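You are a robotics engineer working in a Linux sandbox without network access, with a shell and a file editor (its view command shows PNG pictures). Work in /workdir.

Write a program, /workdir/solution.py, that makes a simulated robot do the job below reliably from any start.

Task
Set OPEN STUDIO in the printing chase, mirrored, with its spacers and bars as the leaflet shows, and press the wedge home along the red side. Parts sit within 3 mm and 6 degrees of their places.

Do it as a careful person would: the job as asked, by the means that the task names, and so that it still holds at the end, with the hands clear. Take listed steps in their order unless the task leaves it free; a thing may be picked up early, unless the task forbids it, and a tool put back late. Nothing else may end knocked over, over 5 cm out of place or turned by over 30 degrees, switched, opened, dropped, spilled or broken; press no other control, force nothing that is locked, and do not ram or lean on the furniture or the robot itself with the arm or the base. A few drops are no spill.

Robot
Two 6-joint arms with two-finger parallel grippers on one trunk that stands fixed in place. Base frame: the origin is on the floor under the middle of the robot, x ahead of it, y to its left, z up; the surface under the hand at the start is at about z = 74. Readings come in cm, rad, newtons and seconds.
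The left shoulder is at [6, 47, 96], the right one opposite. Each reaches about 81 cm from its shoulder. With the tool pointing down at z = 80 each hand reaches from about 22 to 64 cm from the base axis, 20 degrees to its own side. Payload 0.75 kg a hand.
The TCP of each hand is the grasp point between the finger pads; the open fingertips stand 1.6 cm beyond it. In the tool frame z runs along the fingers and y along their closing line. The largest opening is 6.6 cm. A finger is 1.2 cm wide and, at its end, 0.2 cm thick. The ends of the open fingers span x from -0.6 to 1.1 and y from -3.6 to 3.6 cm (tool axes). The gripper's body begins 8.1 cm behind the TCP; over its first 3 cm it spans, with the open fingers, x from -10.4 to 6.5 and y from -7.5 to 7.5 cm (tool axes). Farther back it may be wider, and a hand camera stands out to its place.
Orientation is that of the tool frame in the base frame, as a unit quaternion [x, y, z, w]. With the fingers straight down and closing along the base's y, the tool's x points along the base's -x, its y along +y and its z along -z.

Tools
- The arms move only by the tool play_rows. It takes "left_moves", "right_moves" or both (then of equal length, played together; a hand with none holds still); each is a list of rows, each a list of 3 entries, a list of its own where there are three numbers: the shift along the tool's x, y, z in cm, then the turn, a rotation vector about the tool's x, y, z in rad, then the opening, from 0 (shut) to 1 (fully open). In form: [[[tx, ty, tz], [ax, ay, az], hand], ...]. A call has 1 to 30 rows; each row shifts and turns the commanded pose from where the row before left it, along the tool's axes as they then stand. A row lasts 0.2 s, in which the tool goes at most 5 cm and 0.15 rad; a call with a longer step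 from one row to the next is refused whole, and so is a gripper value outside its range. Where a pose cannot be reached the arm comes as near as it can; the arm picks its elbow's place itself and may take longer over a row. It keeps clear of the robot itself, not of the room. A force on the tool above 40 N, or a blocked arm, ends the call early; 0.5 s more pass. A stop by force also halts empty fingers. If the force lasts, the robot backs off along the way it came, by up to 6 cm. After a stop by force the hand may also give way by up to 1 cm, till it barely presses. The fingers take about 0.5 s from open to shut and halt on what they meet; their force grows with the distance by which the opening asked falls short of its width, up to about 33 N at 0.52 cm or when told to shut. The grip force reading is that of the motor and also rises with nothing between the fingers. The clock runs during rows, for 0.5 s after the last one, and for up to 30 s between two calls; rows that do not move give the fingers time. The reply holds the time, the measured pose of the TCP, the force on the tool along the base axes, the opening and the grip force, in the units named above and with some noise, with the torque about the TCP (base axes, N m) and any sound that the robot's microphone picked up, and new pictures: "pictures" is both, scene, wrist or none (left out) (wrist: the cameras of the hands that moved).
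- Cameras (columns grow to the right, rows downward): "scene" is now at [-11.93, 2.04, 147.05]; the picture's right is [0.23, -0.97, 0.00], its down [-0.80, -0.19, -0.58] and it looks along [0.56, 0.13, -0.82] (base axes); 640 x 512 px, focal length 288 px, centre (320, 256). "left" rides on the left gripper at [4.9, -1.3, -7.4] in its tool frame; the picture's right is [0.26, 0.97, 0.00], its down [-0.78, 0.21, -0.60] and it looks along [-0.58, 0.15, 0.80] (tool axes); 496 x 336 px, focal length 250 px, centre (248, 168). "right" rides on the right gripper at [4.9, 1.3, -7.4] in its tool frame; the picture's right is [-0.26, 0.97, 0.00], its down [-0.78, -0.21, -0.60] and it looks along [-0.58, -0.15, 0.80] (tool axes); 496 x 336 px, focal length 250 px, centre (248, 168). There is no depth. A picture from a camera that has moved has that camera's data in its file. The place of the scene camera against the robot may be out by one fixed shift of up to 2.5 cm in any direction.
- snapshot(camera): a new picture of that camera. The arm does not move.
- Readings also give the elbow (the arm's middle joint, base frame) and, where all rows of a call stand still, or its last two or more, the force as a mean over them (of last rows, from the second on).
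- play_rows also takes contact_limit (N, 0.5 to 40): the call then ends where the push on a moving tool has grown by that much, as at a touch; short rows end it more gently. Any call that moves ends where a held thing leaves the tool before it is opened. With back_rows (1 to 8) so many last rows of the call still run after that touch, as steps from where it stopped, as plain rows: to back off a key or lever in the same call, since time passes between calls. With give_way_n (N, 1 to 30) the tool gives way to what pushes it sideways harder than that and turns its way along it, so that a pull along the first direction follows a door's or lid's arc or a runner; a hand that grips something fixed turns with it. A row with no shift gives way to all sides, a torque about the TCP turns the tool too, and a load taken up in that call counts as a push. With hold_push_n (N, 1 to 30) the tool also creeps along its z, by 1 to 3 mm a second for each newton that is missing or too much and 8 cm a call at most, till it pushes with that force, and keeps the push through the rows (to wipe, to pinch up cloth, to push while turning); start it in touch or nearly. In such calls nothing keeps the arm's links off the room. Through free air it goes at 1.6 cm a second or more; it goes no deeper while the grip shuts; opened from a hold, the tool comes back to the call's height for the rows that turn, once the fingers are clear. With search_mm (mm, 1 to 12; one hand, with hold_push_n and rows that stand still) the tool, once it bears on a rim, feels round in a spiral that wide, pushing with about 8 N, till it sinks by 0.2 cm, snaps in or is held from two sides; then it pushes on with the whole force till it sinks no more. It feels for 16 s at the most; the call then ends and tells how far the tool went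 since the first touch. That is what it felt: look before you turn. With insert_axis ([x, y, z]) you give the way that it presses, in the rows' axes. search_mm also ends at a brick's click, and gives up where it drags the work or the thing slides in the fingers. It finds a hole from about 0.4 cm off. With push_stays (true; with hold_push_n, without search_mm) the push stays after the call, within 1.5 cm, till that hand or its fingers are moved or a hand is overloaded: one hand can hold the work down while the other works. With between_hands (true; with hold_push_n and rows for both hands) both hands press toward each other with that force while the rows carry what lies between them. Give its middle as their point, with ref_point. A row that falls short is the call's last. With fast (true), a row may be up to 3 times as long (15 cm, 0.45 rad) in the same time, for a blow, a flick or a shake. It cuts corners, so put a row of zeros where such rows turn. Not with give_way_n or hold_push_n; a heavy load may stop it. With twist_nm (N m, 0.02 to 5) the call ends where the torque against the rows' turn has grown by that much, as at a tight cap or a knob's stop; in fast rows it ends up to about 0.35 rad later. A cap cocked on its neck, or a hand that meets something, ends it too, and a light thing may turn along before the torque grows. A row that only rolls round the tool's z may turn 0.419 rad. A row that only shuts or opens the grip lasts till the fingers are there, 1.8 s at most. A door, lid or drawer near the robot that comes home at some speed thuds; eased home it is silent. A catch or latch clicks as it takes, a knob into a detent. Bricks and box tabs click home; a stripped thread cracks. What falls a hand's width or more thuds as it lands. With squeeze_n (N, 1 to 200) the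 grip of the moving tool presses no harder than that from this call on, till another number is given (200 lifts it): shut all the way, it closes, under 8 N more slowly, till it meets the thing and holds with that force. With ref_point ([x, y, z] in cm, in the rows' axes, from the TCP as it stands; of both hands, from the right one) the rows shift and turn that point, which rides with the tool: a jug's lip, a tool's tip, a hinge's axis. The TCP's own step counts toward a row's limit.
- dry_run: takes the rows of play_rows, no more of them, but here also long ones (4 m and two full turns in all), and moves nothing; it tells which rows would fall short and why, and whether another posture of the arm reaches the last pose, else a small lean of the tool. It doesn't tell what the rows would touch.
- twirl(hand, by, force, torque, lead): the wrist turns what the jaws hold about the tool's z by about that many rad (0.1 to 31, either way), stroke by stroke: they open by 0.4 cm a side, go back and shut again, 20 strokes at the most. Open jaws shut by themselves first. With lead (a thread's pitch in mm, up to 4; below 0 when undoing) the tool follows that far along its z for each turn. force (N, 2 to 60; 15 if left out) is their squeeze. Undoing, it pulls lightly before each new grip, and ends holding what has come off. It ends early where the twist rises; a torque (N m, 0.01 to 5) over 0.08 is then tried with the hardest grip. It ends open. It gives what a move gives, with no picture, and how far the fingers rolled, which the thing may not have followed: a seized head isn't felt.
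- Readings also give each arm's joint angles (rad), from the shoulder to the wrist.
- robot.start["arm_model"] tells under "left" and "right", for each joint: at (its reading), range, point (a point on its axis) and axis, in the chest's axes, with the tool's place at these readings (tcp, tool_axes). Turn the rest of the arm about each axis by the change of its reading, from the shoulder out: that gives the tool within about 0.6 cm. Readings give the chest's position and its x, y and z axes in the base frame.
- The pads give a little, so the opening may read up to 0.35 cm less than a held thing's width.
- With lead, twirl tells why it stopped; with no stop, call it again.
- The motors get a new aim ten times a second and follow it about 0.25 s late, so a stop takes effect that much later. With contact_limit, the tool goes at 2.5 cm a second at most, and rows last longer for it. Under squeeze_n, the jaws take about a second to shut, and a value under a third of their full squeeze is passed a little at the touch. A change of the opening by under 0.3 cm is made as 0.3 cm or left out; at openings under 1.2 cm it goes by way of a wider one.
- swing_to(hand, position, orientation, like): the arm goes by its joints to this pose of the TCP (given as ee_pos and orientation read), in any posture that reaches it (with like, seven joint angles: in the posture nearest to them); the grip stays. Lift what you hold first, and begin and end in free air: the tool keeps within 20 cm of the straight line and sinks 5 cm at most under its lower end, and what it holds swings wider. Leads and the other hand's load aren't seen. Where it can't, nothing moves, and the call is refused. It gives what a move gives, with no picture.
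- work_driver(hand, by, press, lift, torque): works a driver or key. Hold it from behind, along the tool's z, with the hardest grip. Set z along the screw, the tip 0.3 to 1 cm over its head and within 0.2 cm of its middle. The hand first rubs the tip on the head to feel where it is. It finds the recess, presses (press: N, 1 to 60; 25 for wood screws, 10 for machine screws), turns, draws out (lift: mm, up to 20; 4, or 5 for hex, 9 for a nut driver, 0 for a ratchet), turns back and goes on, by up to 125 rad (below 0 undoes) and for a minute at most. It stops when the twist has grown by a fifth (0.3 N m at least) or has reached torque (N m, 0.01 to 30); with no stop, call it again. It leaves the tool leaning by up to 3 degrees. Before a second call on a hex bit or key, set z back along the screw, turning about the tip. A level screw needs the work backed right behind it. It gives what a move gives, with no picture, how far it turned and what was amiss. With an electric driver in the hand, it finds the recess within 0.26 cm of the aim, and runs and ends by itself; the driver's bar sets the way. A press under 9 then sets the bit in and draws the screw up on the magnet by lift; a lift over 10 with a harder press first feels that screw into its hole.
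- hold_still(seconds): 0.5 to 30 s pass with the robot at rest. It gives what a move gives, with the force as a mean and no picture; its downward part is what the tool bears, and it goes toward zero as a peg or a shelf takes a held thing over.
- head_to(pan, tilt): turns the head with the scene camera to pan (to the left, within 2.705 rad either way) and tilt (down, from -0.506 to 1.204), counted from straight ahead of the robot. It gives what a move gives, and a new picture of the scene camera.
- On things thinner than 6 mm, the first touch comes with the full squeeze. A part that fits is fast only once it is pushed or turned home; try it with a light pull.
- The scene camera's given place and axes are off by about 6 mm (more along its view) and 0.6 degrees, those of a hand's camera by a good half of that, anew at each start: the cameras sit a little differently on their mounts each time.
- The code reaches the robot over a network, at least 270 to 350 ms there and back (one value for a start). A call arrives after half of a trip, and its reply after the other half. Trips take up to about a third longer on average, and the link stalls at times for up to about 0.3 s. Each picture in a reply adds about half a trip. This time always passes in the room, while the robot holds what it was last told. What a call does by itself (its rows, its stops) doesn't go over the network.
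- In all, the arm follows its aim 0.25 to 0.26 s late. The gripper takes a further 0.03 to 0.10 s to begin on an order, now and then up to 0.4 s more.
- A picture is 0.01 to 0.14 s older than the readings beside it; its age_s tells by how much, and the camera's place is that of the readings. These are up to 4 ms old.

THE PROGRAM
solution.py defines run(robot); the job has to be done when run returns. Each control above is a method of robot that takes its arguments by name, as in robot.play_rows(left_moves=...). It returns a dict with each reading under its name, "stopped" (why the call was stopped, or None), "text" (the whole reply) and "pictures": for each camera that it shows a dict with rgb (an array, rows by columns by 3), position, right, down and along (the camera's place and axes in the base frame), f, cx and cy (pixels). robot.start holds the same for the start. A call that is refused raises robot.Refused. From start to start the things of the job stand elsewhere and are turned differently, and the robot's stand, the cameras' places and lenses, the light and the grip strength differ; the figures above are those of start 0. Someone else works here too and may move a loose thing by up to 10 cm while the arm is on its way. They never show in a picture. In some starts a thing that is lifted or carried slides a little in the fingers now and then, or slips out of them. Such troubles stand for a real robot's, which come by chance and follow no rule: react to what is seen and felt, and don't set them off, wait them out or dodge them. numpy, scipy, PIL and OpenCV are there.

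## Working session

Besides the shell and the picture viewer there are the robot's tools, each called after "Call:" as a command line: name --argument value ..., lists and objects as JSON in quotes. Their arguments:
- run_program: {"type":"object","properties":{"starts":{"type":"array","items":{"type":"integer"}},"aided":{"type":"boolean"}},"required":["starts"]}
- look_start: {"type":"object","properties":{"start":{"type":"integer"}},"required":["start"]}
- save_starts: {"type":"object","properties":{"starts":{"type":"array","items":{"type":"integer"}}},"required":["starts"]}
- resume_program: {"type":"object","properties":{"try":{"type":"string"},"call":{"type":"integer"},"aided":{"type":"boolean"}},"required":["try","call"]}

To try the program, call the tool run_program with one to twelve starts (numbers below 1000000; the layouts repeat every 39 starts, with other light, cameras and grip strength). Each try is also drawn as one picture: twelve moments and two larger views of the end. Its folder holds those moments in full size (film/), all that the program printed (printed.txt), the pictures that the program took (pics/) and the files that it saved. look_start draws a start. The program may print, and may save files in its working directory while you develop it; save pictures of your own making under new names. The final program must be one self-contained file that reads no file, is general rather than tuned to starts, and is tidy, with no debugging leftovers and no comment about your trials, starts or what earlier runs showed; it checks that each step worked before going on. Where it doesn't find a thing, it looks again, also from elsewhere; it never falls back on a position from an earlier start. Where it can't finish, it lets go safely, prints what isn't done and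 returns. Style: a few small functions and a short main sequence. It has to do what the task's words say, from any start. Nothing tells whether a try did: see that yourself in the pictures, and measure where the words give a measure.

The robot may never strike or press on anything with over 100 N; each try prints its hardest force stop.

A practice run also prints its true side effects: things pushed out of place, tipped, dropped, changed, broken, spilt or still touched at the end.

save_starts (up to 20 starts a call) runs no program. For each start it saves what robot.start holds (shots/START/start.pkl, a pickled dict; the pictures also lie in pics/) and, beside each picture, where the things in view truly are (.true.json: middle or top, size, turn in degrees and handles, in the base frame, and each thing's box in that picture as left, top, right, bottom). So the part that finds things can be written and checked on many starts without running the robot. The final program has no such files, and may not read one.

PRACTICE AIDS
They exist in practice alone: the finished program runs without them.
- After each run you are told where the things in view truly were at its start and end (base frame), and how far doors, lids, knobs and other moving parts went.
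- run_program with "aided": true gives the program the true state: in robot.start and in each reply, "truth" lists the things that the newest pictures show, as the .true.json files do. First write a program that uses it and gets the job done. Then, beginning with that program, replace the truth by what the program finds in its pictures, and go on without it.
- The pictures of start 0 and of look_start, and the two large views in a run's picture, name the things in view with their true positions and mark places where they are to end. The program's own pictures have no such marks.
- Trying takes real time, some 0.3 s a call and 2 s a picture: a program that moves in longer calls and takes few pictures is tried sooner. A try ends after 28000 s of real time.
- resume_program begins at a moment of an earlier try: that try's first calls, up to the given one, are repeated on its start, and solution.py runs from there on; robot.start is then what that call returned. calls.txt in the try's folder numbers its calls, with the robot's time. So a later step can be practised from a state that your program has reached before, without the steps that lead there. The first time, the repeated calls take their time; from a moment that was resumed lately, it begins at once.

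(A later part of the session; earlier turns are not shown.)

```bash
cd /workdir && cat src/p3_vision.py
```

```text
# ---------------------------------------------------------------- fitting shapes to a picture

@dataclass
class Match:
    pose: np.ndarray
    score: float            # share of the visible edges that the picture bears out
    count: int              # edge points in view
    weight: np.ndarray      # information matrix of a twist of the pose
    pull: np.ndarray        # gradient that goes with it


class Picture:
    """A hand camera's picture, with the camera's pose and the pixels that the fingers leave clear."""

    def __init__(self, data, pose):
        self.pose, self.focal = pose, data["f"]
        self.centre = np.array([data["cx"], data["cy"]]) - 0.5
        self.image = cv2.GaussianBlur(np.float32(data["rgb"]), (0, 0), 0.6)
        self.log = np.log(self.image + 20)
        self.clear = np.zeros(self.image.shape[:2], np.float32)
        self.clear[3:-3, 3:-3] = 1
        self.colours, self.slopes = {"light": self.log[..., 0].copy()}, {}

    @property
    def eye(self):
        return self.pose[:3, 3]

    def project(self, points):
        local = (points - self.eye) @ self.pose[:3, :3]
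        return local[..., :2] / np.maximum(local[..., 2:], 0.2) * self.focal + self.centre

    def sample(self, layer, pixels):
        flat = np.float32(np.clip(pixels, -9, 9999))[(None,) * (3 - pixels.ndim)]
        values = cv2.remap(layer, flat, None, cv2.INTER_LINEAR) if flat.size else np.zeros(0)
        return values.reshape(pixels.shape[:-1] + layer.shape[2:])

    def mask_fingers(self, hand_pose, width):
        knuckle = [(x, y, z) for x, z in ((-2, -4), (2.0, -3.8), (2.4, -4.4), (2.7, -7)) for y in (0.6, 2.9)]
        for part in (finger_section(0) + finger_section(8), knuckle):
            for points in both_fingers(part, width):
                hull = cv2.convexHull(np.int32(np.round(self.project(apply(hand_pose, points)))))
                cv2.fillConvexPoly(self.clear, hull, 0)
        self.clear = cv2.erode(self.clear, np.ones((7, 7)))

    def sort_colours(self, table):
        """Rate each pixel for the colours of the things, against the log colour of the table."""
        red, green, blue = np.moveaxis(self.log - table, -1, 0)

        def ramp(value, low, high):
            return np.float32(np.clip((value - low) / (high - low), 0, 1))
        reddish, grey = ramp(red - green, 0.15, 0.4), ramp(blue - red, 0.1, 0.4) * ramp(red - green, 0.15, 0)
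        self.colours |= {"red": reddish, "grey": grey, "frame": grey + 2 * reddish,
                         "steel": 1.3 * ramp(blue, -0.45, 0.65) * ramp(blue - red, 0.05, 0.3),
                         "paper": ramp(blue - red, 0, 0.3),
                         "wood": ramp(red, -0.7, 0.3) * ramp(blue - red, 0.3, 0.1) * ramp(red - green, 0.35, 0.2),
                         "brown": ramp(red - green, 0.07, 0.15) * ramp(red - green, 0.45, 0.3) * ramp(red, -0.9, -0.5),
                         "dark": ramp(red, -0.25, -0.55) * ramp(red - green, 0.45, 0.3)}

    def slope(self, colour, blur):
        """Gradient of a colour's layer, scaled so that a step of one gives one."""
        if (colour, blur) not in self.slopes:
            soft = cv2.GaussianBlur(self.colours[colour], (0, 0), blur)
            self.slopes[colour, blur] = np.dstack(np.gradient(soft)[::-1]) * 2.5 * np.hypot(blur, 1)
        return self.slopes[colour, blur]

    def sees(self, points, solids):
        """Which points lie in the clear part of the picture with none of the solids in front."""
        seen = self.sample(self.clear, self.project(points)) > 0.99
        seen[seen] = ~solids.hide(self.eye, points[seen])
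        return seen


class Solids:
    """The boxes of some shapes at their poses, for tests of sight and of clearance."""

    def __init__(self, placed):
        boxes = [(inv(pose), box) for shape, pose in placed for box in shape.boxes]
        self.frames = np.array([frame for frame, _ in boxes]).reshape(-1, 4, 4)
        self.low, self.high = np.array([box for _, box in boxes]).reshape(-1, 2, 1, 3).swapaxes(0, 1)

    def hide(self, eye, points):
        origin = apply(self.frames, eye[None])
        rays = apply(self.frames, points) - origin + 1e-9
        a, b = (self.low + 0.03 - origin) / rays, (self.high - 0.03 - origin) / rays
        enter, leave = np.minimum(a, b).max(2), np.maximum(a, b).min(2)
        return ((enter < leave) & (enter < 1) & (leave > 0)).any(0)

    def distance(self, points):
        """Distance of each point from the nearest box; below zero inside one."""
        local = apply(self.frames, points)
        beyond = np.maximum(self.low - local, local - self.high)
        return (norm(np.maximum(beyond, 0), axis=2) + np.minimum(beyond.max(2), 0)).min(0, initial=99)


def edge_points(picture, shape, pose, others, spacing=4):
    """Visible points on a shape's edges, in its own frame, with their edges' directions and tones."""
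    sight = apply(inv(pose), picture.eye) - shape.start
    left, right = (sight * shape.left).sum(1), (sight * shape.right).sum(1)
    tone = shape.tone * (right < 0)
    if shape.colour_at(pose) in LIT:
        tone = 1.0 * (shape.left @ pose[2, :3] > 0.7) - (shape.right @ pose[2, :3] > 0.7)
    used = (left > np.maximum(right, 0)) & ((shape.tone >= 0) | (right < 0) | (tone != 0))
    start, span, tone = shape.start[used], (shape.end - shape.start)[used], tone[used]
    length = norm(picture.project(apply(pose, start + span)) - picture.project(apply(pose, start)), axis=1)
    counts = np.where(length > 3, np.clip((length - 2) // spacing, 1, 24), 0).astype(int)
    edge = np.repeat(np.arange(len(counts)), counts)
    along = (np.arange(len(edge)) - (np.cumsum(counts) - counts)[edge] + 1) / (counts[edge] + 1)
    points = start[edge] + along[:, None] * span[edge]
    seen = picture.sees(apply(pose, points), Solids(others + [(shape, pose)]))
    return points[seen], span[edge][seen], tone[edge][seen]


def edge_pixels(picture, pose, points, spans):
    """Pixels of edge points, and unit normals there that point to the left of the edges."""
    pixels = picture.project(apply(pose, points))
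    along = picture.project(apply(pose, points + 0.01 * spans)) - pixels
    return pixels, along[:, ::-1] * (1, -1) / (norm(along, axis=1, keepdims=True) + 1e-9)


def edge_offsets(picture, pixels, normals, tones, reach):
    """Distance along each normal to the likeliest sharp edge in the picture, and that edge's strength."""
    steps = np.arange(-reach - 3.5, reach + 3.6, 0.5)
    line = pixels[:, None] + steps[:, None] * normals[:, None]
    aside = (normals[:, ::-1] * (1.2, -1.2))[:, None]
    profile = sum(picture.sample(picture.image, line + k * aside) for k in (-1, 0, 1)) / 3
    change = profile[:, 2:] - profile[:, :-2]
    slope = norm(change, axis=2) * (change.sum(2) * tones[:, None] >= 0)
    before, peak, after = slope[:, 4:-6], slope[:, 5:-5], slope[:, 6:-4]
    sharpness = peak - np.minimum(slope[:, :-10], slope[:, 10:])
    strength = np.minimum(sharpness / (norm(profile[:, 6:-6], axis=2) + 40) / 0.06, 1)
    strength *= (peak > before) & (peak >= after) & (strength > 0.25)
    offset = (steps[6:-6] + 0.25 * (before - after) / np.minimum(before - 2 * peak + after, -1e-6)) * (strength > 0)
    best = np.arange(len(pixels)), (strength * np.exp(-1.4 * (offset / reach) ** 2)).argmax(1)
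    return offset[best], strength[best]


def edge_jacobian(picture, pose, points, normals):
    """Shift of each edge point along its normal, in pixels, for a twist of the pose."""
    arms = points @ pose[:3, :3].T
    local = (arms + pose[:3, 3] - picture.eye) @ picture.pose[:3, :3]
    slope = np.c_[normals, -(normals * local[:, :2]).sum(1) / local[:, 2]] * picture.focal / local[:, 2:]
    slope = slope @ picture.pose[:3, :3].T
    return np.c_[slope, np.cross(arms, slope)]


def point_shares(spans):
    """Weights for edge points by which the short edges of a long thing have a say, too."""
    shares = 1 / np.sqrt((spans[:, None] == spans).all(2).sum(1))
    return shares / shares.sum()


def outline_rating(picture, shape, poses, points, spans, tones, blur):
    """How well the steps in a shape's colour follow its outline, for each of several poses."""
    normals = np.float32(edge_pixels(picture, poses[0], points, spans)[1] * tones[:, None])
    pixels = np.clip(picture.project(apply(poses, points)) + 0.5, 0, np.array(picture.clear.shape[::-1]) - 1)
    column, row = np.moveaxis(pixels.astype(int), -1, 0)
    steps = (picture.slope(shape.colour_at(poses[0]), blur)[row, column] * normals).sum(2)
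    return np.where(picture.clear[row, column], np.tanh(steps / 0.45), 0.15) @ point_shares(spans)


def outline_points(picture, shape, pose, others):
    points, spans, tones = edge_points(picture, shape, pose, others, 5)
    chosen = np.nonzero(tones)[0]
    chosen = chosen[::1 + len(chosen) // 100]
    return points[chosen], spans[chosen], tones[chosen]


def coarse_search(picture, shape, guess, spread, others):
    """The pose, drawn with the given covariance, whose outline lies best on the picture's colours."""
    root, draws = np.linalg.cholesky(spread), np.zeros((1, 6))
    for scale, count in ((1.2, 900), (0.5, 40), (0.25, 30), (0.12, 30), (0.06, 20)):
        best = nudged(guess, root @ draws[0])
        points, spans, tones = outline_points(picture, shape, best, others)
        if len(points) < 6:
            break
        slopes = edge_jacobian(picture, best, points, edge_pixels(picture, best, points, spans)[1]) @ root
        blur = np.clip(2 ** np.round(np.log2(0.4 * scale * norm(slopes, axis=1).mean())), 1, 8)
        draws = np.r_[draws, np.repeat(draws, count, 0) + RANDOM.normal(0, scale, (count * len(draws), 6))]
        rating = outline_rating(picture, shape, nudged(guess, draws @ root.T), points, spans, tones, blur)
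        draws = draws[np.argsort(0.004 * (draws ** 2).sum(1) - rating)[:10]]
    return nudged(guess, root @ draws[0])


def fit(picture, shape, guess, spread, others=(), search=True, start=None):
    """Fit a shape's edges to the picture, from a guess of its pose with the given covariance.

    A seventh unknown takes up how far blur makes the bright side of each edge swell.
    """
    others, prior = list(others), np.diag([0, 0, 0, 0, 0, 0, 0.3 ** -2])
    prior[:6, :6] = inv(spread)
    pose = coarse_search(picture, shape, guess, spread, others) if search else guess if start is None else start
    for reach in (3, 3, 2, 2):
        points, spans, tones = edge_points(picture, shape, pose, others)
        if len(points) < 8:
            return Match(guess, 0.0, len(points), np.zeros((6, 6)), np.zeros(6))
        pixels, normals = edge_pixels(picture, pose, points, spans)
        offsets, strengths = edge_offsets(picture, pixels, normals, tones * (shape.colour_at(pose) == "light"), reach)
        slopes = np.c_[edge_jacobian(picture, pose, points, normals), tones]
        away, rest = np.r_[twist_between(guess, pose), 0], offsets
        for _ in range(4):
            trust = strengths / (1 + (rest / (0.3 * reach)) ** 2) * 4 / (1 + len(points) / 60)
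            weight = slopes.T @ (slopes * trust[:, None])
            step = np.linalg.solve(weight + prior, slopes.T @ (trust * offsets) - prior @ away)
            rest = offsets - slopes @ step
        pose = nudged(pose, step[:6])
    score = point_shares(spans) @ (np.minimum(2 * strengths, 1) * np.exp(-(rest / 1.1) ** 4))
    weight = weight[:6, :6] - np.outer(weight[6, :6], weight[6, :6]) / (weight[6, 6] + prior[6, 6])
    return Match(pose, score, len(points), weight, slopes[:, :6].T @ (trust * rest))


def glyph_likeness(picture, shape, pose, others=()):
    """Correlation of a letter's face with the picture; None if too little of the face shows."""
    rows, columns = shape.glyph.shape
    cells = grid(np.arange(rows) - (rows - 1) / 2, np.arange(columns) - (columns - 1) / 2)[:, ::-1] * PIXEL
    points, sight = apply(pose, np.c_[cells, np.full(len(cells), FACE)]), picture.eye - pose[:3, 3]
    seen = picture.sees(points, Solids(others))
    if seen.mean() < 0.55 or sight @ pose[:3, 2] < 0.4 * norm(sight):
        return None
    shades = picture.sample(picture.image, picture.project(points[seen]))[:, 0]
    return np.corrcoef(shades + RANDOM.normal(0, 2, len(shades)), shape.glyph.ravel()[seen])[0, 1]


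def colour_likeness(picture, shape, pose, others=()):
    """How much of its colour a thing's visible surface has; fairly much if too little of it shows."""
    steps = (-0.7, -0.35, 0, 0.35, 0.7)
    faces = np.vstack([np.roll(grid(steps, steps, (-1, 1)), k, 1) for k in range(3)])
    colour = {"light": "dark", "frame": "red"}.get(shape.colour_at(pose), shape.colour_at(pose))
    if colour in LIT:
        faces = faces[np.trunc(faces) @ pose[2, :3] > 0.5]
    if shape.colour == "frame":
        faces = grid(steps, (-0.92,), (1,))
    points = apply(pose, faces[(faces[:, 2] < 1) | (shape.glyph is None)] * shape.half)
    points = points[picture.sees(points, Solids(list(others) + [(shape, pose)]))]
    if len(points) < 3 or colour == "paper":
        return 0.7
    return min(picture.sample(picture.colours[colour], picture.project(points)).mean() / 0.45, 1)


def belief(picture, shape, match, others):
    """How well a match is borne out by the edges, the glyph and the colour together, from 0 to 1."""
    outline = outline_points(picture, shape, match.pose, list(others))
    if match.count < 12 or len(outline[0]) < 4:
        return 0.0
    likeness = None if shape.glyph is None else glyph_likeness(picture, shape, match.pose, others)
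    if likeness is not None:
        return min(match.score + 0.15, 2 * likeness - 0.85)
    contrast = min(outline_rating(picture, shape, match.pose[None], *outline, 1)[0] / 0.75, 1)
    return (match.score + contrast) / 2 * (colour_likeness(picture, shape, match.pose, others) + 1) / 2


# ---------------------------------------------------------------- spotting things anywhere in a picture

def top_views(picture, layer, centre, reach, cell, angles):
    """A level square round the centre as seen from above, turned by each angle, with its frame."""
    size = int(2 * reach / cell)
    camera = np.array([[picture.focal, 0, picture.centre[0]], [0, picture.focal, picture.centre[1]], Z])
    for angle in angles:
        frame = shift(centre) @ turn(Z, angle) @ shift(-reach, -reach, 0)
        warp = camera @ (inv(picture.pose) @ frame)[:3, [0, 1, 3]] * (cell, cell, 1)
        yield frame, cv2.warpPerspective(layer, warp, (size, size), flags=cv2.INTER_LINEAR | cv2.WARP_INVERSE_MAP)


def peaks(rating, least, count=12):
    rows, columns = np.nonzero((rating > least) & (rating == cv2.dilate(rating, np.ones((5, 5)))))
    best = np.argsort(-rating[rows, columns])[:count]
    return zip(rating[rows, columns][best], np.c_[columns, rows][best])


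def best_apart(spots, apart, count):
    """The best of the spots (rating, kind, pose), no two of them close together."""
    kept = []
    for spot in sorted(spots, key=lambda spot: -spot[0]):
        if len(kept) < count and all(norm(spot[2][:2, 3] - other[2][:2, 3]) > apart for other in kept):
            kept.append(spot)
    return kept


def spot_letters(picture, centre, reach):
    """Likely upright letters, by the correlation of their faces with top views."""
    spots, layer = [], np.dstack([picture.image[..., 0], picture.colours["dark"] * picture.clear, picture.clear])
    level = (*centre[:2], TABLE + MAT_HEIGHT / 2 + 2 * FACE)
    for frame, view in top_views(picture, layer, level, reach, PIXEL, rad(np.arange(0, 180, 10))):
        dark, clear = (cv2.blur(view[..., k], (15, 21), anchor=(0, 0)) for k in (1, 2))
        shades, gate = view[..., 0].copy(), (dark > 0.08) & (dark < 0.8) & (clear > 0.85)
        for kind in LETTER_WIDTH:
            glyph = SHAPES[kind].glyph
            for flip in range(2 // len(SHAPES[kind].alike)):
                rating = cv2.matchTemplate(shades, np.rot90(glyph, 2 * flip).copy(), cv2.TM_CCOEFF_NORMED)
                for value, cell in peaks(rating * gate[:len(rating), :rating.shape[1]], 0.5):
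                    middle = (cell + (np.array(glyph.shape[::-1]) - 1) / 2) * PIXEL
                    spots.append((value, kind, frame @ shift(*middle, -FACE) @ turn(Z, np.pi * flip)))
    return best_apart(spots, 1.8, 18)


def spot_boxes(picture, kind, rest, centre, reach):
    """Likely places of a box-like thing that rests in a given way, by the steps in its colour round its top."""
    shape, spots = SHAPES[kind], []
    half = np.abs(rest[:3, :3]) @ shape.half
    cell, colour = max(0.17, half[:2].max() / 24), shape.colour_at(rest)
    a, b = np.round(half[:2] / cell).astype(int)
    level = (*centre[:2], TABLE + 2 * half[2] + (MAT_HEIGHT / 2 if shape.radius < 8 else 0))
    layer = np.dstack([picture.colours[colour], picture.clear])
    layer = cv2.GaussianBlur(layer, (0, 0), max(0.3, 0.6 * cell * picture.focal / norm(picture.eye - level)))
    slack = np.ones((2 * int((0.35 if colour in LIT else 0.75) / cell) + 1,) * 2)
    for frame, view in top_views(picture, layer, level, reach, cell, rad(np.arange(0, 180, 5 if a + b > 24 else 10))):
        clear, rating = view[..., 1] > 0.9, 0
        for axis, window, offset in ((0, (2 * a - 1, 1), b), (1, (1, 2 * b - 1), a)):
            for sign in (1, -1):
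                steps = np.where(clear, np.tanh(sign * np.gradient(view[..., 0], axis=axis) / 0.18), 0.2)
                rating += np.roll(cv2.dilate(cv2.blur(steps, window), slack), sign * offset, axis) / 4
        filling = cv2.blur(np.where(clear, view[..., 0], 0.25), (2 * a - 1, 2 * b - 1))
        rating = cv2.GaussianBlur(np.float32(rating * np.minimum(filling / 0.5, 1)), (0, 0), len(slack) / 3)
        spots += [(value, kind, frame @ shift(*(spot * cell), -half[2]) @ rest) for value, spot in peaks(rating, 0.25)]
    return best_apart(spots, 1.0, 3 if shape.radius > 8 else 6)


def spotting_spread(picture, shape, pose):
    """Covariance of a pose that comes from a top view: sure across the line of sight only."""
    sight, spread = pose[:3, 3] - picture.eye, np.zeros((6, 6))
    loose = 0.3 if shape.colour == "grey" else 1
    spread[:3, :3] = np.diag([1, 1, loose ** 4]) * (0.1 + 0.045 * shape.radius) ** 2
    spread[:3, :3] += np.outer(sight, sight) * (0.025 * loose) ** 2
    angles = np.minimum(0.5 / np.maximum(np.roll(shape.half, 1), np.roll(shape.half, 2)), 0.2)
    squeeze = np.diag([loose, loose, 0.6]) @ pose[:3, :3] * angles
    spread[3:, 3:] = squeeze @ squeeze.T
    return spread


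def readings(kind, pose):
    """The kinds and poses that a thing could be mistaken for."""
    shape = SHAPES[kind]
    if shape.glyph is not None and pose[2, 2] > 0.7:
        return [(other, pose @ flip) for other in LETTER_WIDTH
                for flip in (UPRIGHT, HALF_TURN)[:2 // len(SHAPES[other].alike)]]
    if kind == "wedge" and abs(pose[2, 2]) > 0.7:
        return [(kind, pose), (kind, pose @ turn(X, np.pi))]
    if kind in ("chase", "wedge") or shape.glyph is not None:
        return [(kind, pose), (kind, pose @ turn(np.eye(3)[np.abs(pose[2, :3]).argmax()], np.pi))]
    return [(kind, pose)]


def recognise(picture, kind, pose, others, search=True):
    """Fit the likeliest readings of a spot; gives the belief, kind and match of the best one."""
    shape, results = SHAPES[kind], []
    spread = spotting_spread(picture, shape, pose)
    if search:
        pose = fit(picture, shape, pose, spread, others).pose
    choices = readings(kind, pose)
    if len(choices) > 2:
        choices.sort(key=lambda choice: -(glyph_likeness(picture, SHAPES[choice[0]], choice[1], others) or 0))
    for kind, pose in choices[:3]:
        match = fit(picture, SHAPES[kind], pose, spread, others, search=kind == "chase")
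        results.append((belief(picture, SHAPES[kind], match, others), kind, match))
    return max(results, key=lambda result: result[0])
```

```bash
cd /workdir && cat src/p4_world.py
```

```text
# ---------------------------------------------------------------- the world: arm errors and things in one filter

STOCK = dict.fromkeys(SHAPES, 1) | {"O": 2, "spacer": 2, "bar": 2}
SURE = 0.88                                                 # belief that leaves no doubt of what a thing is
SLOTS = 32                                                  # things that the filter has room for
LETTERS = tuple("OPENSTUDI")
PARTS = ("spacer", "bar", "wedge")
BOARDS = ("letter board", "bar board")
FLAT_KINDS = ("chase", "leaflet", *BOARDS)
ARM_ERRORS = np.repeat([0.045, 0.01, 0.6, 0.01, 0.3, 0.012, 0.12, 0.005], [6, 4, 3, 3, 3, 3, 3, 3])
SLID = np.array([0.3, 0.3, 0.002, 0.0002, 0.0002, 0.05])    # deviations of a thing that was pushed on its base
TUMBLED = np.array([0.4, 0.4, 0.3, 0.15, 0.15, 0.15])       # and of one that may have tipped as well


class Thing:
    def __init__(self, kind, pose, slot):
        self.kind, self.pose, self.slot = kind, pose, slot
        self.cells = slice(56 + 6 * slot, 62 + 6 * slot)
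        self.flat = kind in FLAT_KINDS      # known to lie flat on what is under it
        self.seen = -1                      # number of the last picture that showed it
        self.misses = 0                     # pictures since then that should have shown it
        self.sightings = 0
        self.rating = 0                     # the best belief that a picture gave it
        self.detail = 0                     # pixels a cm in the best picture that told what it is
        self.held = self.placed = self.inspected = self.gauged = self.staged = self.pressed = False

    @property
    def shape(self):
        return SHAPES[self.kind]

    @property
    def sure(self):
        confirmed = self.rating > SURE and not self.misses and (self.inspected or not self.fallen)
        return self.held or self.kind == "leaflet" or confirmed

    @property
    def fallen(self):
        return self.shape.colour_at(self.pose) == "brown"

    @property
    def upright(self):
        return self.pose[2, 2] > 0.75

    @property
    def position(self):
        return self.pose[:3, 3]


class World:
    """A Kalman filter over the errors of both arms (28 numbers each) and the poses of all things."""

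    def __init__(self, robot):
        self.errors, self.things, self.count = np.zeros(56), [], 0
        self.covariance = np.diag(np.r_[ARM_ERRORS, ARM_ERRORS, np.zeros(6 * SLOTS)] ** 2)
        self.home = None                    # where the chase stood
        self.forme = []                     # the parts in the chase, in the order of setting
        self.snapped = False                # whether the wedge was heard to go home
        self.hands = [Hand(robot, self, name) for name in SIDES]

    @property
    def chase(self):
        return self.all("chase")[0]

    def lacks(self, kind):
        return len([thing for thing in self.all(kind) if thing.sure]) < STOCK[kind]

    def shown(self, kind):
        """Whether the last picture showed a thing of this kind; the chase also shows by the parts in it."""
        seen = [thing for thing in self.things if thing.seen == self.count]
        return any(thing.kind == kind for thing in seen) or (kind == "chase" and sum(t.placed for t in seen) > 1)

    def all(self, kind):
        """The things of a kind, the surest first."""
        things = [thing for thing in self.things if thing.kind == kind]
        return sorted(things, key=lambda thing: (thing.misses, not thing.sure, -thing.rating))

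    def loose(self):
        """The parts that are still to be set."""
        return [thing for thing in self.things if thing.kind in LETTERS + PARTS and not thing.placed]

    def in_chase(self, thing):
        return (np.abs(apply(inv(self.chase.pose), thing.position)[:2]) < INNER + 1.5).all()

    def placed(self, *without):
        return [(thing.shape, thing.pose) for thing in self.things if thing not in without]

    def add(self, kind, pose, deviations):
        slot = min(set(range(len(self.things) + 1)) - {thing.slot for thing in self.things})
        self.things.append(Thing(kind, pose, slot))
        self.reset(self.things[-1], pose, deviations)
        return self.things[-1]

    def reset(self, thing, pose, deviations):
        thing.pose = max(pose @ thing.shape.alike, key=lambda pose: round(pose[2, 2], 3))
        thing.flat, thing.misses, thing.sightings = thing.kind in FLAT_KINDS, 0, 0
        self.covariance[thing.cells] = self.covariance[:, thing.cells] = 0
        self.loosen(thing, deviations)

    def lodge(self, thing, seat):
        """A part has been put at about this pose in the chase, and shares the chase's uncertainty from now on."""
        chase, tie = self.chase, np.eye(len(self.covariance))
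        poses = chase.pose @ seat @ thing.shape.alike
        thing.pose = min(poses, key=lambda pose: norm(twist_between(thing.pose, pose)[3:]))
        thing.flat, thing.placed, thing.misses = True, True, 0
        tie[thing.cells] = lever(thing.position - chase.position) @ tie[chase.cells]
        self.covariance = tie @ self.covariance @ tie.T
        self.loosen(thing, (0.2, 0.2, 0.04, 0.004, 0.004, 0.1 / thing.shape.radius))

    def loosen(self, thing, deviations):
        self.covariance[thing.cells, thing.cells] += np.diag(np.square(deviations))

    def slide_chase(self, pose, deviation):
        """The chase has been pushed to about this pose, with all that is in it."""
        chase, slopes = self.chase, np.zeros((len(self.covariance), 6))
        motion = pose @ inv(chase.pose)
        for thing in self.things:
            if thing is chase or thing.placed:
                thing.pose = motion @ thing.pose
                slopes[thing.cells] = lever(thing.position - pose[:3, 3]) * SLID * (1, 1, 0, 0, 0, 0.5) * deviation / 0.3
                self.loosen(thing, SLID * 0.3 * thing.placed)
        self.covariance += slopes @ slopes.T

    def correct(self, slopes, residual, noise):
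        gain = self.covariance @ slopes.T @ inv(slopes @ self.covariance @ slopes.T + noise)
        keep, step = np.eye(len(gain)) - gain @ slopes, gain @ residual
        self.covariance = keep @ self.covariance @ keep.T + gain @ noise @ gain.T
        self.errors += step[:56]
        for thing in self.things:
            thing.pose = nudged(thing.pose, step[thing.cells])

    def drift(self, hand, travel):
        """Let the part of an arm's error that no model explains change with the joints' travel."""
        cells, kept = slice(hand.cells.stop - 6, hand.cells.stop), np.exp(-travel - 0.01)
        self.errors[cells] *= kept
        self.covariance[cells] *= kept
        self.covariance[:, cells] *= kept
        self.covariance[cells, cells] += np.diag(ARM_ERRORS[-6:] ** 2) * (1 - kept ** 2)

    def view_slopes(self, hand, thing):
        """How a thing's pose, as the hand's camera sees it, depends on the state; and its covariance."""
        slopes = np.zeros((6, len(self.covariance)))
        slopes[:, thing.cells] = np.eye(6)
        slopes[:, hand.cells] = -lever(thing.position - hand.pose[:3, 3]) @ hand.error_slopes()
        return slopes, slopes @ self.covariance @ slopes.T + 1e-9 * np.eye(6)

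    def absorb(self, hand, picture, thing, match, rating):
        """Take a match into the filter.  A thing that is not where it was has been moved."""
        slopes, spread = self.view_slopes(hand, thing)
        noise = inv(match.weight + np.diag([0.1, 0.1, 0.1, 1, 1, 1]))
        pose = min(match.pose @ thing.shape.alike, key=lambda pose: norm(twist_between(thing.pose, pose)[3:]))
        residual = twist_between(thing.pose, pose) + noise @ match.pull
        noise = noise * np.interp(match.score, (0.5, 0.8), (9, 1)) + np.diag(np.repeat([0.02, 0.003], 3) ** 2)
        if thing.kind in FLAT_KINDS[1:]:        # their outlines are too often hidden to be trusted far
            noise = noise + np.diag([0.4, 0.4, 3, 0.3, 0.3, 0.03]) ** 2
        surprise = residual @ inv(spread + noise) @ residual
        if surprise > 25:
            slide = np.abs(residual) * (SLID > 0.01)
            thing.flat &= thing.kind in FLAT_KINDS or residual @ inv(spread + noise + np.diag(slide ** 2)) @ residual < 25
            self.loosen(thing, slide if thing.flat else np.abs(residual) + TUMBLED)
        note("absorb", thing, match, rating, surprise)
        self.correct(slopes, residual, noise)
        thing.seen, thing.misses, thing.sightings = self.count, 0, thing.sightings + 1
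        thing.rating = max(thing.rating, rating)
        self.flatten(thing)
        picture.pose = hand.pose @ hand.mount

    def ground(self, position):
        """Height of what a part at this position would lie on."""
        for thing in self.things:
            inside = np.abs(apply(inv(thing.pose), position)[:2])
            if thing.kind == "chase" and (inside < INNER).all():
                return thing.position[2] + FLOOR
            if thing.kind in BOARDS and (inside < thing.shape.half[:2]).all():
                return TABLE + MAT_HEIGHT
        return TABLE

    def flatten(self, thing):
        """Once a thing is clearly lying flat, hold its height and tilt to that."""
        level = levelled(thing.pose)
        level[2, 3] = self.ground(thing.position) + thing.shape.height(level)
        residual, slopes = twist_between(thing.pose, level)[2:5], np.eye(len(self.covariance))[thing.cells][2:5]
        spread = slopes @ self.covariance @ slopes.T + np.diag([0.06, 0.006, 0.006]) ** 2
        sure = thing.sightings > 1 and (spread.diagonal() < (0.04, 0.002, 0.002)).all()
        if sure and not thing.flat and residual @ inv(spread) @ residual < 9:
            self.correct(slopes, residual, np.diag([0.03, 0.002, 0.002]) ** 2)
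            thing.flat = True

    def expected(self, hand, picture, thing):
        """Match of a known thing where it should be, with its belief and the share of it in view."""
        others, distance = self.placed(thing), norm(thing.position - picture.eye)
        in_view = picture.sees(apply(thing.pose, thing.shape.corners * 0.9), Solids(others)).mean()
        spread = self.view_slopes(hand, thing)[1]
        blur = np.sqrt(spread.diagonal() @ np.repeat([1, thing.shape.radius ** 2], 3)) * picture.focal / distance
        if blur > 30 + thing.shape.radius or (thing.shape.radius < 4 and (in_view < 0.3 or distance > 40)):
            return None, 0, 0
        match = fit(picture, thing.shape, thing.pose, spread, others, search=blur > 3)
        if match.count < (45 if thing.kind == "chase" else 14):
            return None, 0, 0
        return match, belief(picture, thing.shape, match, others), in_view

    def track(self, hand, picture, thing):
        """Look for a known thing where it should be, then a little farther round."""
        (match, rating, in_view), others = self.expected(hand, picture, thing), self.placed(thing)
        if match is None:
            return
        if rating < 0.75 and in_view > 0.45 and thing.kind not in FLAT_KINDS[1:]:
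            spread = self.view_slopes(hand, thing)[1] + np.diag((SLID * 1.5 if thing.flat else TUMBLED) ** 2)
            second = fit(picture, thing.shape, thing.pose, spread, others)
            better = belief(picture, thing.shape, second, others)
            if better > max(rating + 0.12, 0.7) and not (thing.placed and sticks_in(thing.shape, second.pose, others)):
                match, rating = second, better
        if thing.kind not in FLAT_KINDS and not thing.placed and rating > 0.3:
            match, rating = self.reread(picture, thing, match, rating)
        known = thing.rating > SURE and match.count > 30 and match.score > (0.62 if thing.kind == "chase" else 0.7)
        if known or (rating > 0.62 and match.score > 0.5):
            self.absorb(hand, picture, thing, match, rating)
        elif in_view > 0.8 and norm(thing.position - picture.eye) < 32 and thing.kind not in FLAT_KINDS[1:]:
            thing.misses += 1
        note("track", thing, match, rating, in_view)

    def reread(self, picture, thing, match, rating):
        """Let the most detailed picture so far decide what a thing is and which way round it lies."""
        others = self.placed(thing)
        detail = detail_of(picture, thing.shape, match.pose, others)
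        if detail > thing.detail:
            better, kind, other = recognise(picture, thing.kind, match.pose, others, search=False)
            if better > 0.74:
                thing.detail = detail
                turned = min(norm(twist_between(match.pose, pose)[3:]) for pose in other.pose @ thing.shape.alike) > 1
                if kind != thing.kind or turned:
                    note("reread", thing, kind, other, rating, better, detail)
                    thing.kind = kind
                    self.reset(thing, other.pose, TUMBLED * 3)
                    return other, better
        return match, rating

    def examine(self, thing, first, second):
        """Tell from pictures from two sides whether a part in the chase lies flat or is perched on an edge."""
        shape, level, others = thing.shape, levelled(thing.pose), self.placed(thing)
        level[2, 3] = self.chase.position[2] + FLOOR + shape.height(level)

        def weigh(pose, lift, tilt):
            spread, scores = np.diag([0.25, 0.25, lift, tilt, tilt, 0.1 / shape.radius]) ** 2, []
            for picture in (first, second, first):
                match = fit(picture, shape, pose, spread, others, search=len(scores) < 2)
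                pose, scores = match.pose, scores + [match.score]
                spread = inv(inv(spread) + match.weight) + np.diag(np.repeat([0.05, 0.005], 3)) ** 2
            return np.mean(scores[1:]), pose
        sides = [(level[:3, axis] * sign, 2 * shape.half[axis]) for axis in (0, 1) for sign in (1, -1)]
        perches = [nudged(level, np.r_[rise / 2 * Z, np.cross(way, Z) * min(rise / length, 0.6)])
                   for way, length in sides for rise in (0.7, 1.3)]
        flat, _ = weigh(level, 0.06, 0.01)
        perched, pose = max((weigh(pose, 0.1, 0.1 / shape.radius) for pose in perches), key=FIRST)
        note("!examine", thing, flat, perched, twist_between(level, pose))
        if perched > flat + 0.1:
            self.reset(thing, pose, TUMBLED * 0.5)
        thing.misses = 2 * (max(flat, perched) < 0.62)

    def observe(self, hand, picture):
        """Track all known things in a picture, the best landmarks first, and forget the false ones."""
        def worth(thing):
            match, rating, _ = self.expected(hand, picture, thing)
            return 0 if match is None or thing.kind in FLAT_KINDS[1:] else min(rating, match.score) * match.count ** 0.15
        due = [thing for thing in self.things if not thing.held and thing.seen < self.count]
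        for thing in sorted(due, key=worth, reverse=True):
            self.track(hand, picture, thing)
        self.things = [thing for thing in self.things
                       if thing.misses < 1 + 2 * (thing.rating > SURE) or thing.placed or thing is self.chase]

    def discover(self, hand, picture, spots):
        """Check spots against the picture, and take in the things that they turn out to be."""
        camera = picture.pose
        found = [recognise(picture, kind, pose, self.trusted(kind)) for _, kind, pose in spots
                 if not self.taken(picture, kind, pose)]
        for rating, kind, match in sorted(found, key=lambda result: -result[0]):
            match.pose = picture.pose @ inv(camera) @ match.pose
            plain = in_plain_view(picture, SHAPES[kind], match) and not self.taken(picture, kind, match.pose)
            note("found" if plain else "unfit", kind, match, rating)
            if plain and rating > (0.62 if kind in BOARDS else SURE if kind == "chase" else 0.74):
                self.adopt(hand, picture, kind, match, rating)

    def trusted(self, kind):
        """Shapes and poses of the things that a new find of this kind must not clash with."""
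        return [(thing.shape, thing.pose) for thing in self.things
                if thing.sure and not kind == thing.kind in FLAT_KINDS]

    def taken(self, picture, kind, pose):
        """Whether a thing of this kind at this pose would stick in others, or is explained by them."""
        core, eye = apply(pose, grid(*[(-0.6, 0, 0.6)] * 3) * SHAPES[kind].half), picture.eye
        if kind in FLAT_KINDS:
            flat = [(thing.shape, thing.pose) for thing in self.things if kind != thing.kind in FLAT_KINDS]
            return (Solids(flat).distance(core) < 0.9).mean() > 0.1
        behind, others = eye + (core - eye) * (TABLE + 0.9 - eye[2]) / (core[:, 2:] - eye[2]), self.trusted(kind)
        return Solids(others).hide(eye, behind).mean() > 0.65 or sticks_in(SHAPES[kind], pose, others)

    def adopt(self, hand, picture, kind, match, rating):
        """A find takes the place of a doubtful thing there, or of a lost one of its kind, or is a new one."""
        pose, deviations, shape = match.pose, TUMBLED * 3, SHAPES[kind]
        if kind in FLAT_KINDS:
            pose, deviations = shift(*pose[:2, 3], TABLE + shape.half[2]) @ turn(Z, heading(pose)), SLID * 15
        if kind == "chase" and self.shown(kind):
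            return
        rivals = [thing for thing in self.things if kind == thing.kind in BOARDS
                  or not (thing.sure or thing.kind in FLAT_KINDS or kind in FLAT_KINDS)
                  and Solids([(shape, pose)]).distance(apply(thing.pose, thing.shape.corners * 0.4)).min() < 0.3]
        if any(thing.rating > rating and not thing.misses for thing in rivals):
            return
        self.things = [thing for thing in self.things if thing not in rivals]
        lost = [thing for thing in self.all(kind) if thing.misses or kind in FLAT_KINDS]
        if not lost and len(self.things) == SLOTS:
            return
        thing = lost[-1] if lost else self.add(kind, pose, deviations)
        if kind == "chase" and self.forme:
            self.slide_chase(pose, 1.5)
        elif kind not in FLAT_KINDS or norm(twist_between(thing.pose, pose) * (1, 1, 1, 9, 9, 9)) > 6:
            thing.placed = thing.gauged = thing.inspected = thing.staged = False
            thing.detail = detail_of(picture, shape, match.pose, self.placed(thing))
            self.reset(thing, pose, deviations)
        self.absorb(hand, picture, thing, match, rating)


def detail_of(picture, shape, pose, others):
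    """Pixels a cm on a thing's top, or on a letter's face or foot; less if that is seen aslant or in part."""
    sight, up = picture.eye - pose[:3, 3], Z if shape.glyph is None else pose[:3, 2]
    top = apply(pose, grid(*[(-0.9, 0, 0.9)] * 3) * shape.half)
    shown = picture.sees(top[np.argsort(-top[:, 2])[:9]], Solids(others)).mean()
    return picture.focal * abs(sight @ up) / (sight @ sight) * shown ** 2


def sticks_in(shape, pose, others):
    core = apply(pose, grid(*[(-0.6, 0, 0.6)] * 3) * shape.half)
    return (Solids(others).distance(core + 0.3 * Z) < 0).mean() > 0.15


def levelled(pose):
    """The pose turned by the least angle that stands one of its axes upright."""
    axis = pose[:3, np.abs(pose[2, :3]).argmax()]
    spin = np.cross(axis * np.sign(axis[2]), Z)
    return nudged(pose, np.r_[0, 0, 0, spin * np.arcsin(min(norm(spin), 1)) / (norm(spin) + 1e-12)])


def in_plain_view(picture, shape, match):
    """Whether a find lies on the table and enough of it shows to tell what it is."""
    foot = match.pose[2, 3] - shape.height(match.pose) - TABLE
    level = np.abs(match.pose[2, :3]).max() > (0.93 if shape.colour_at(match.pose) == "brown" else 0.75)
    shown = picture.sees(apply(match.pose, grid(*[(-0.9, 0, 0.9)] * 3) * shape.half), Solids([])).mean()
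    return shown > (0.5 if shape.colour == "grey" else 0.7) and (shape.radius > 8 or (-1 < foot < 1.9 and level))
```

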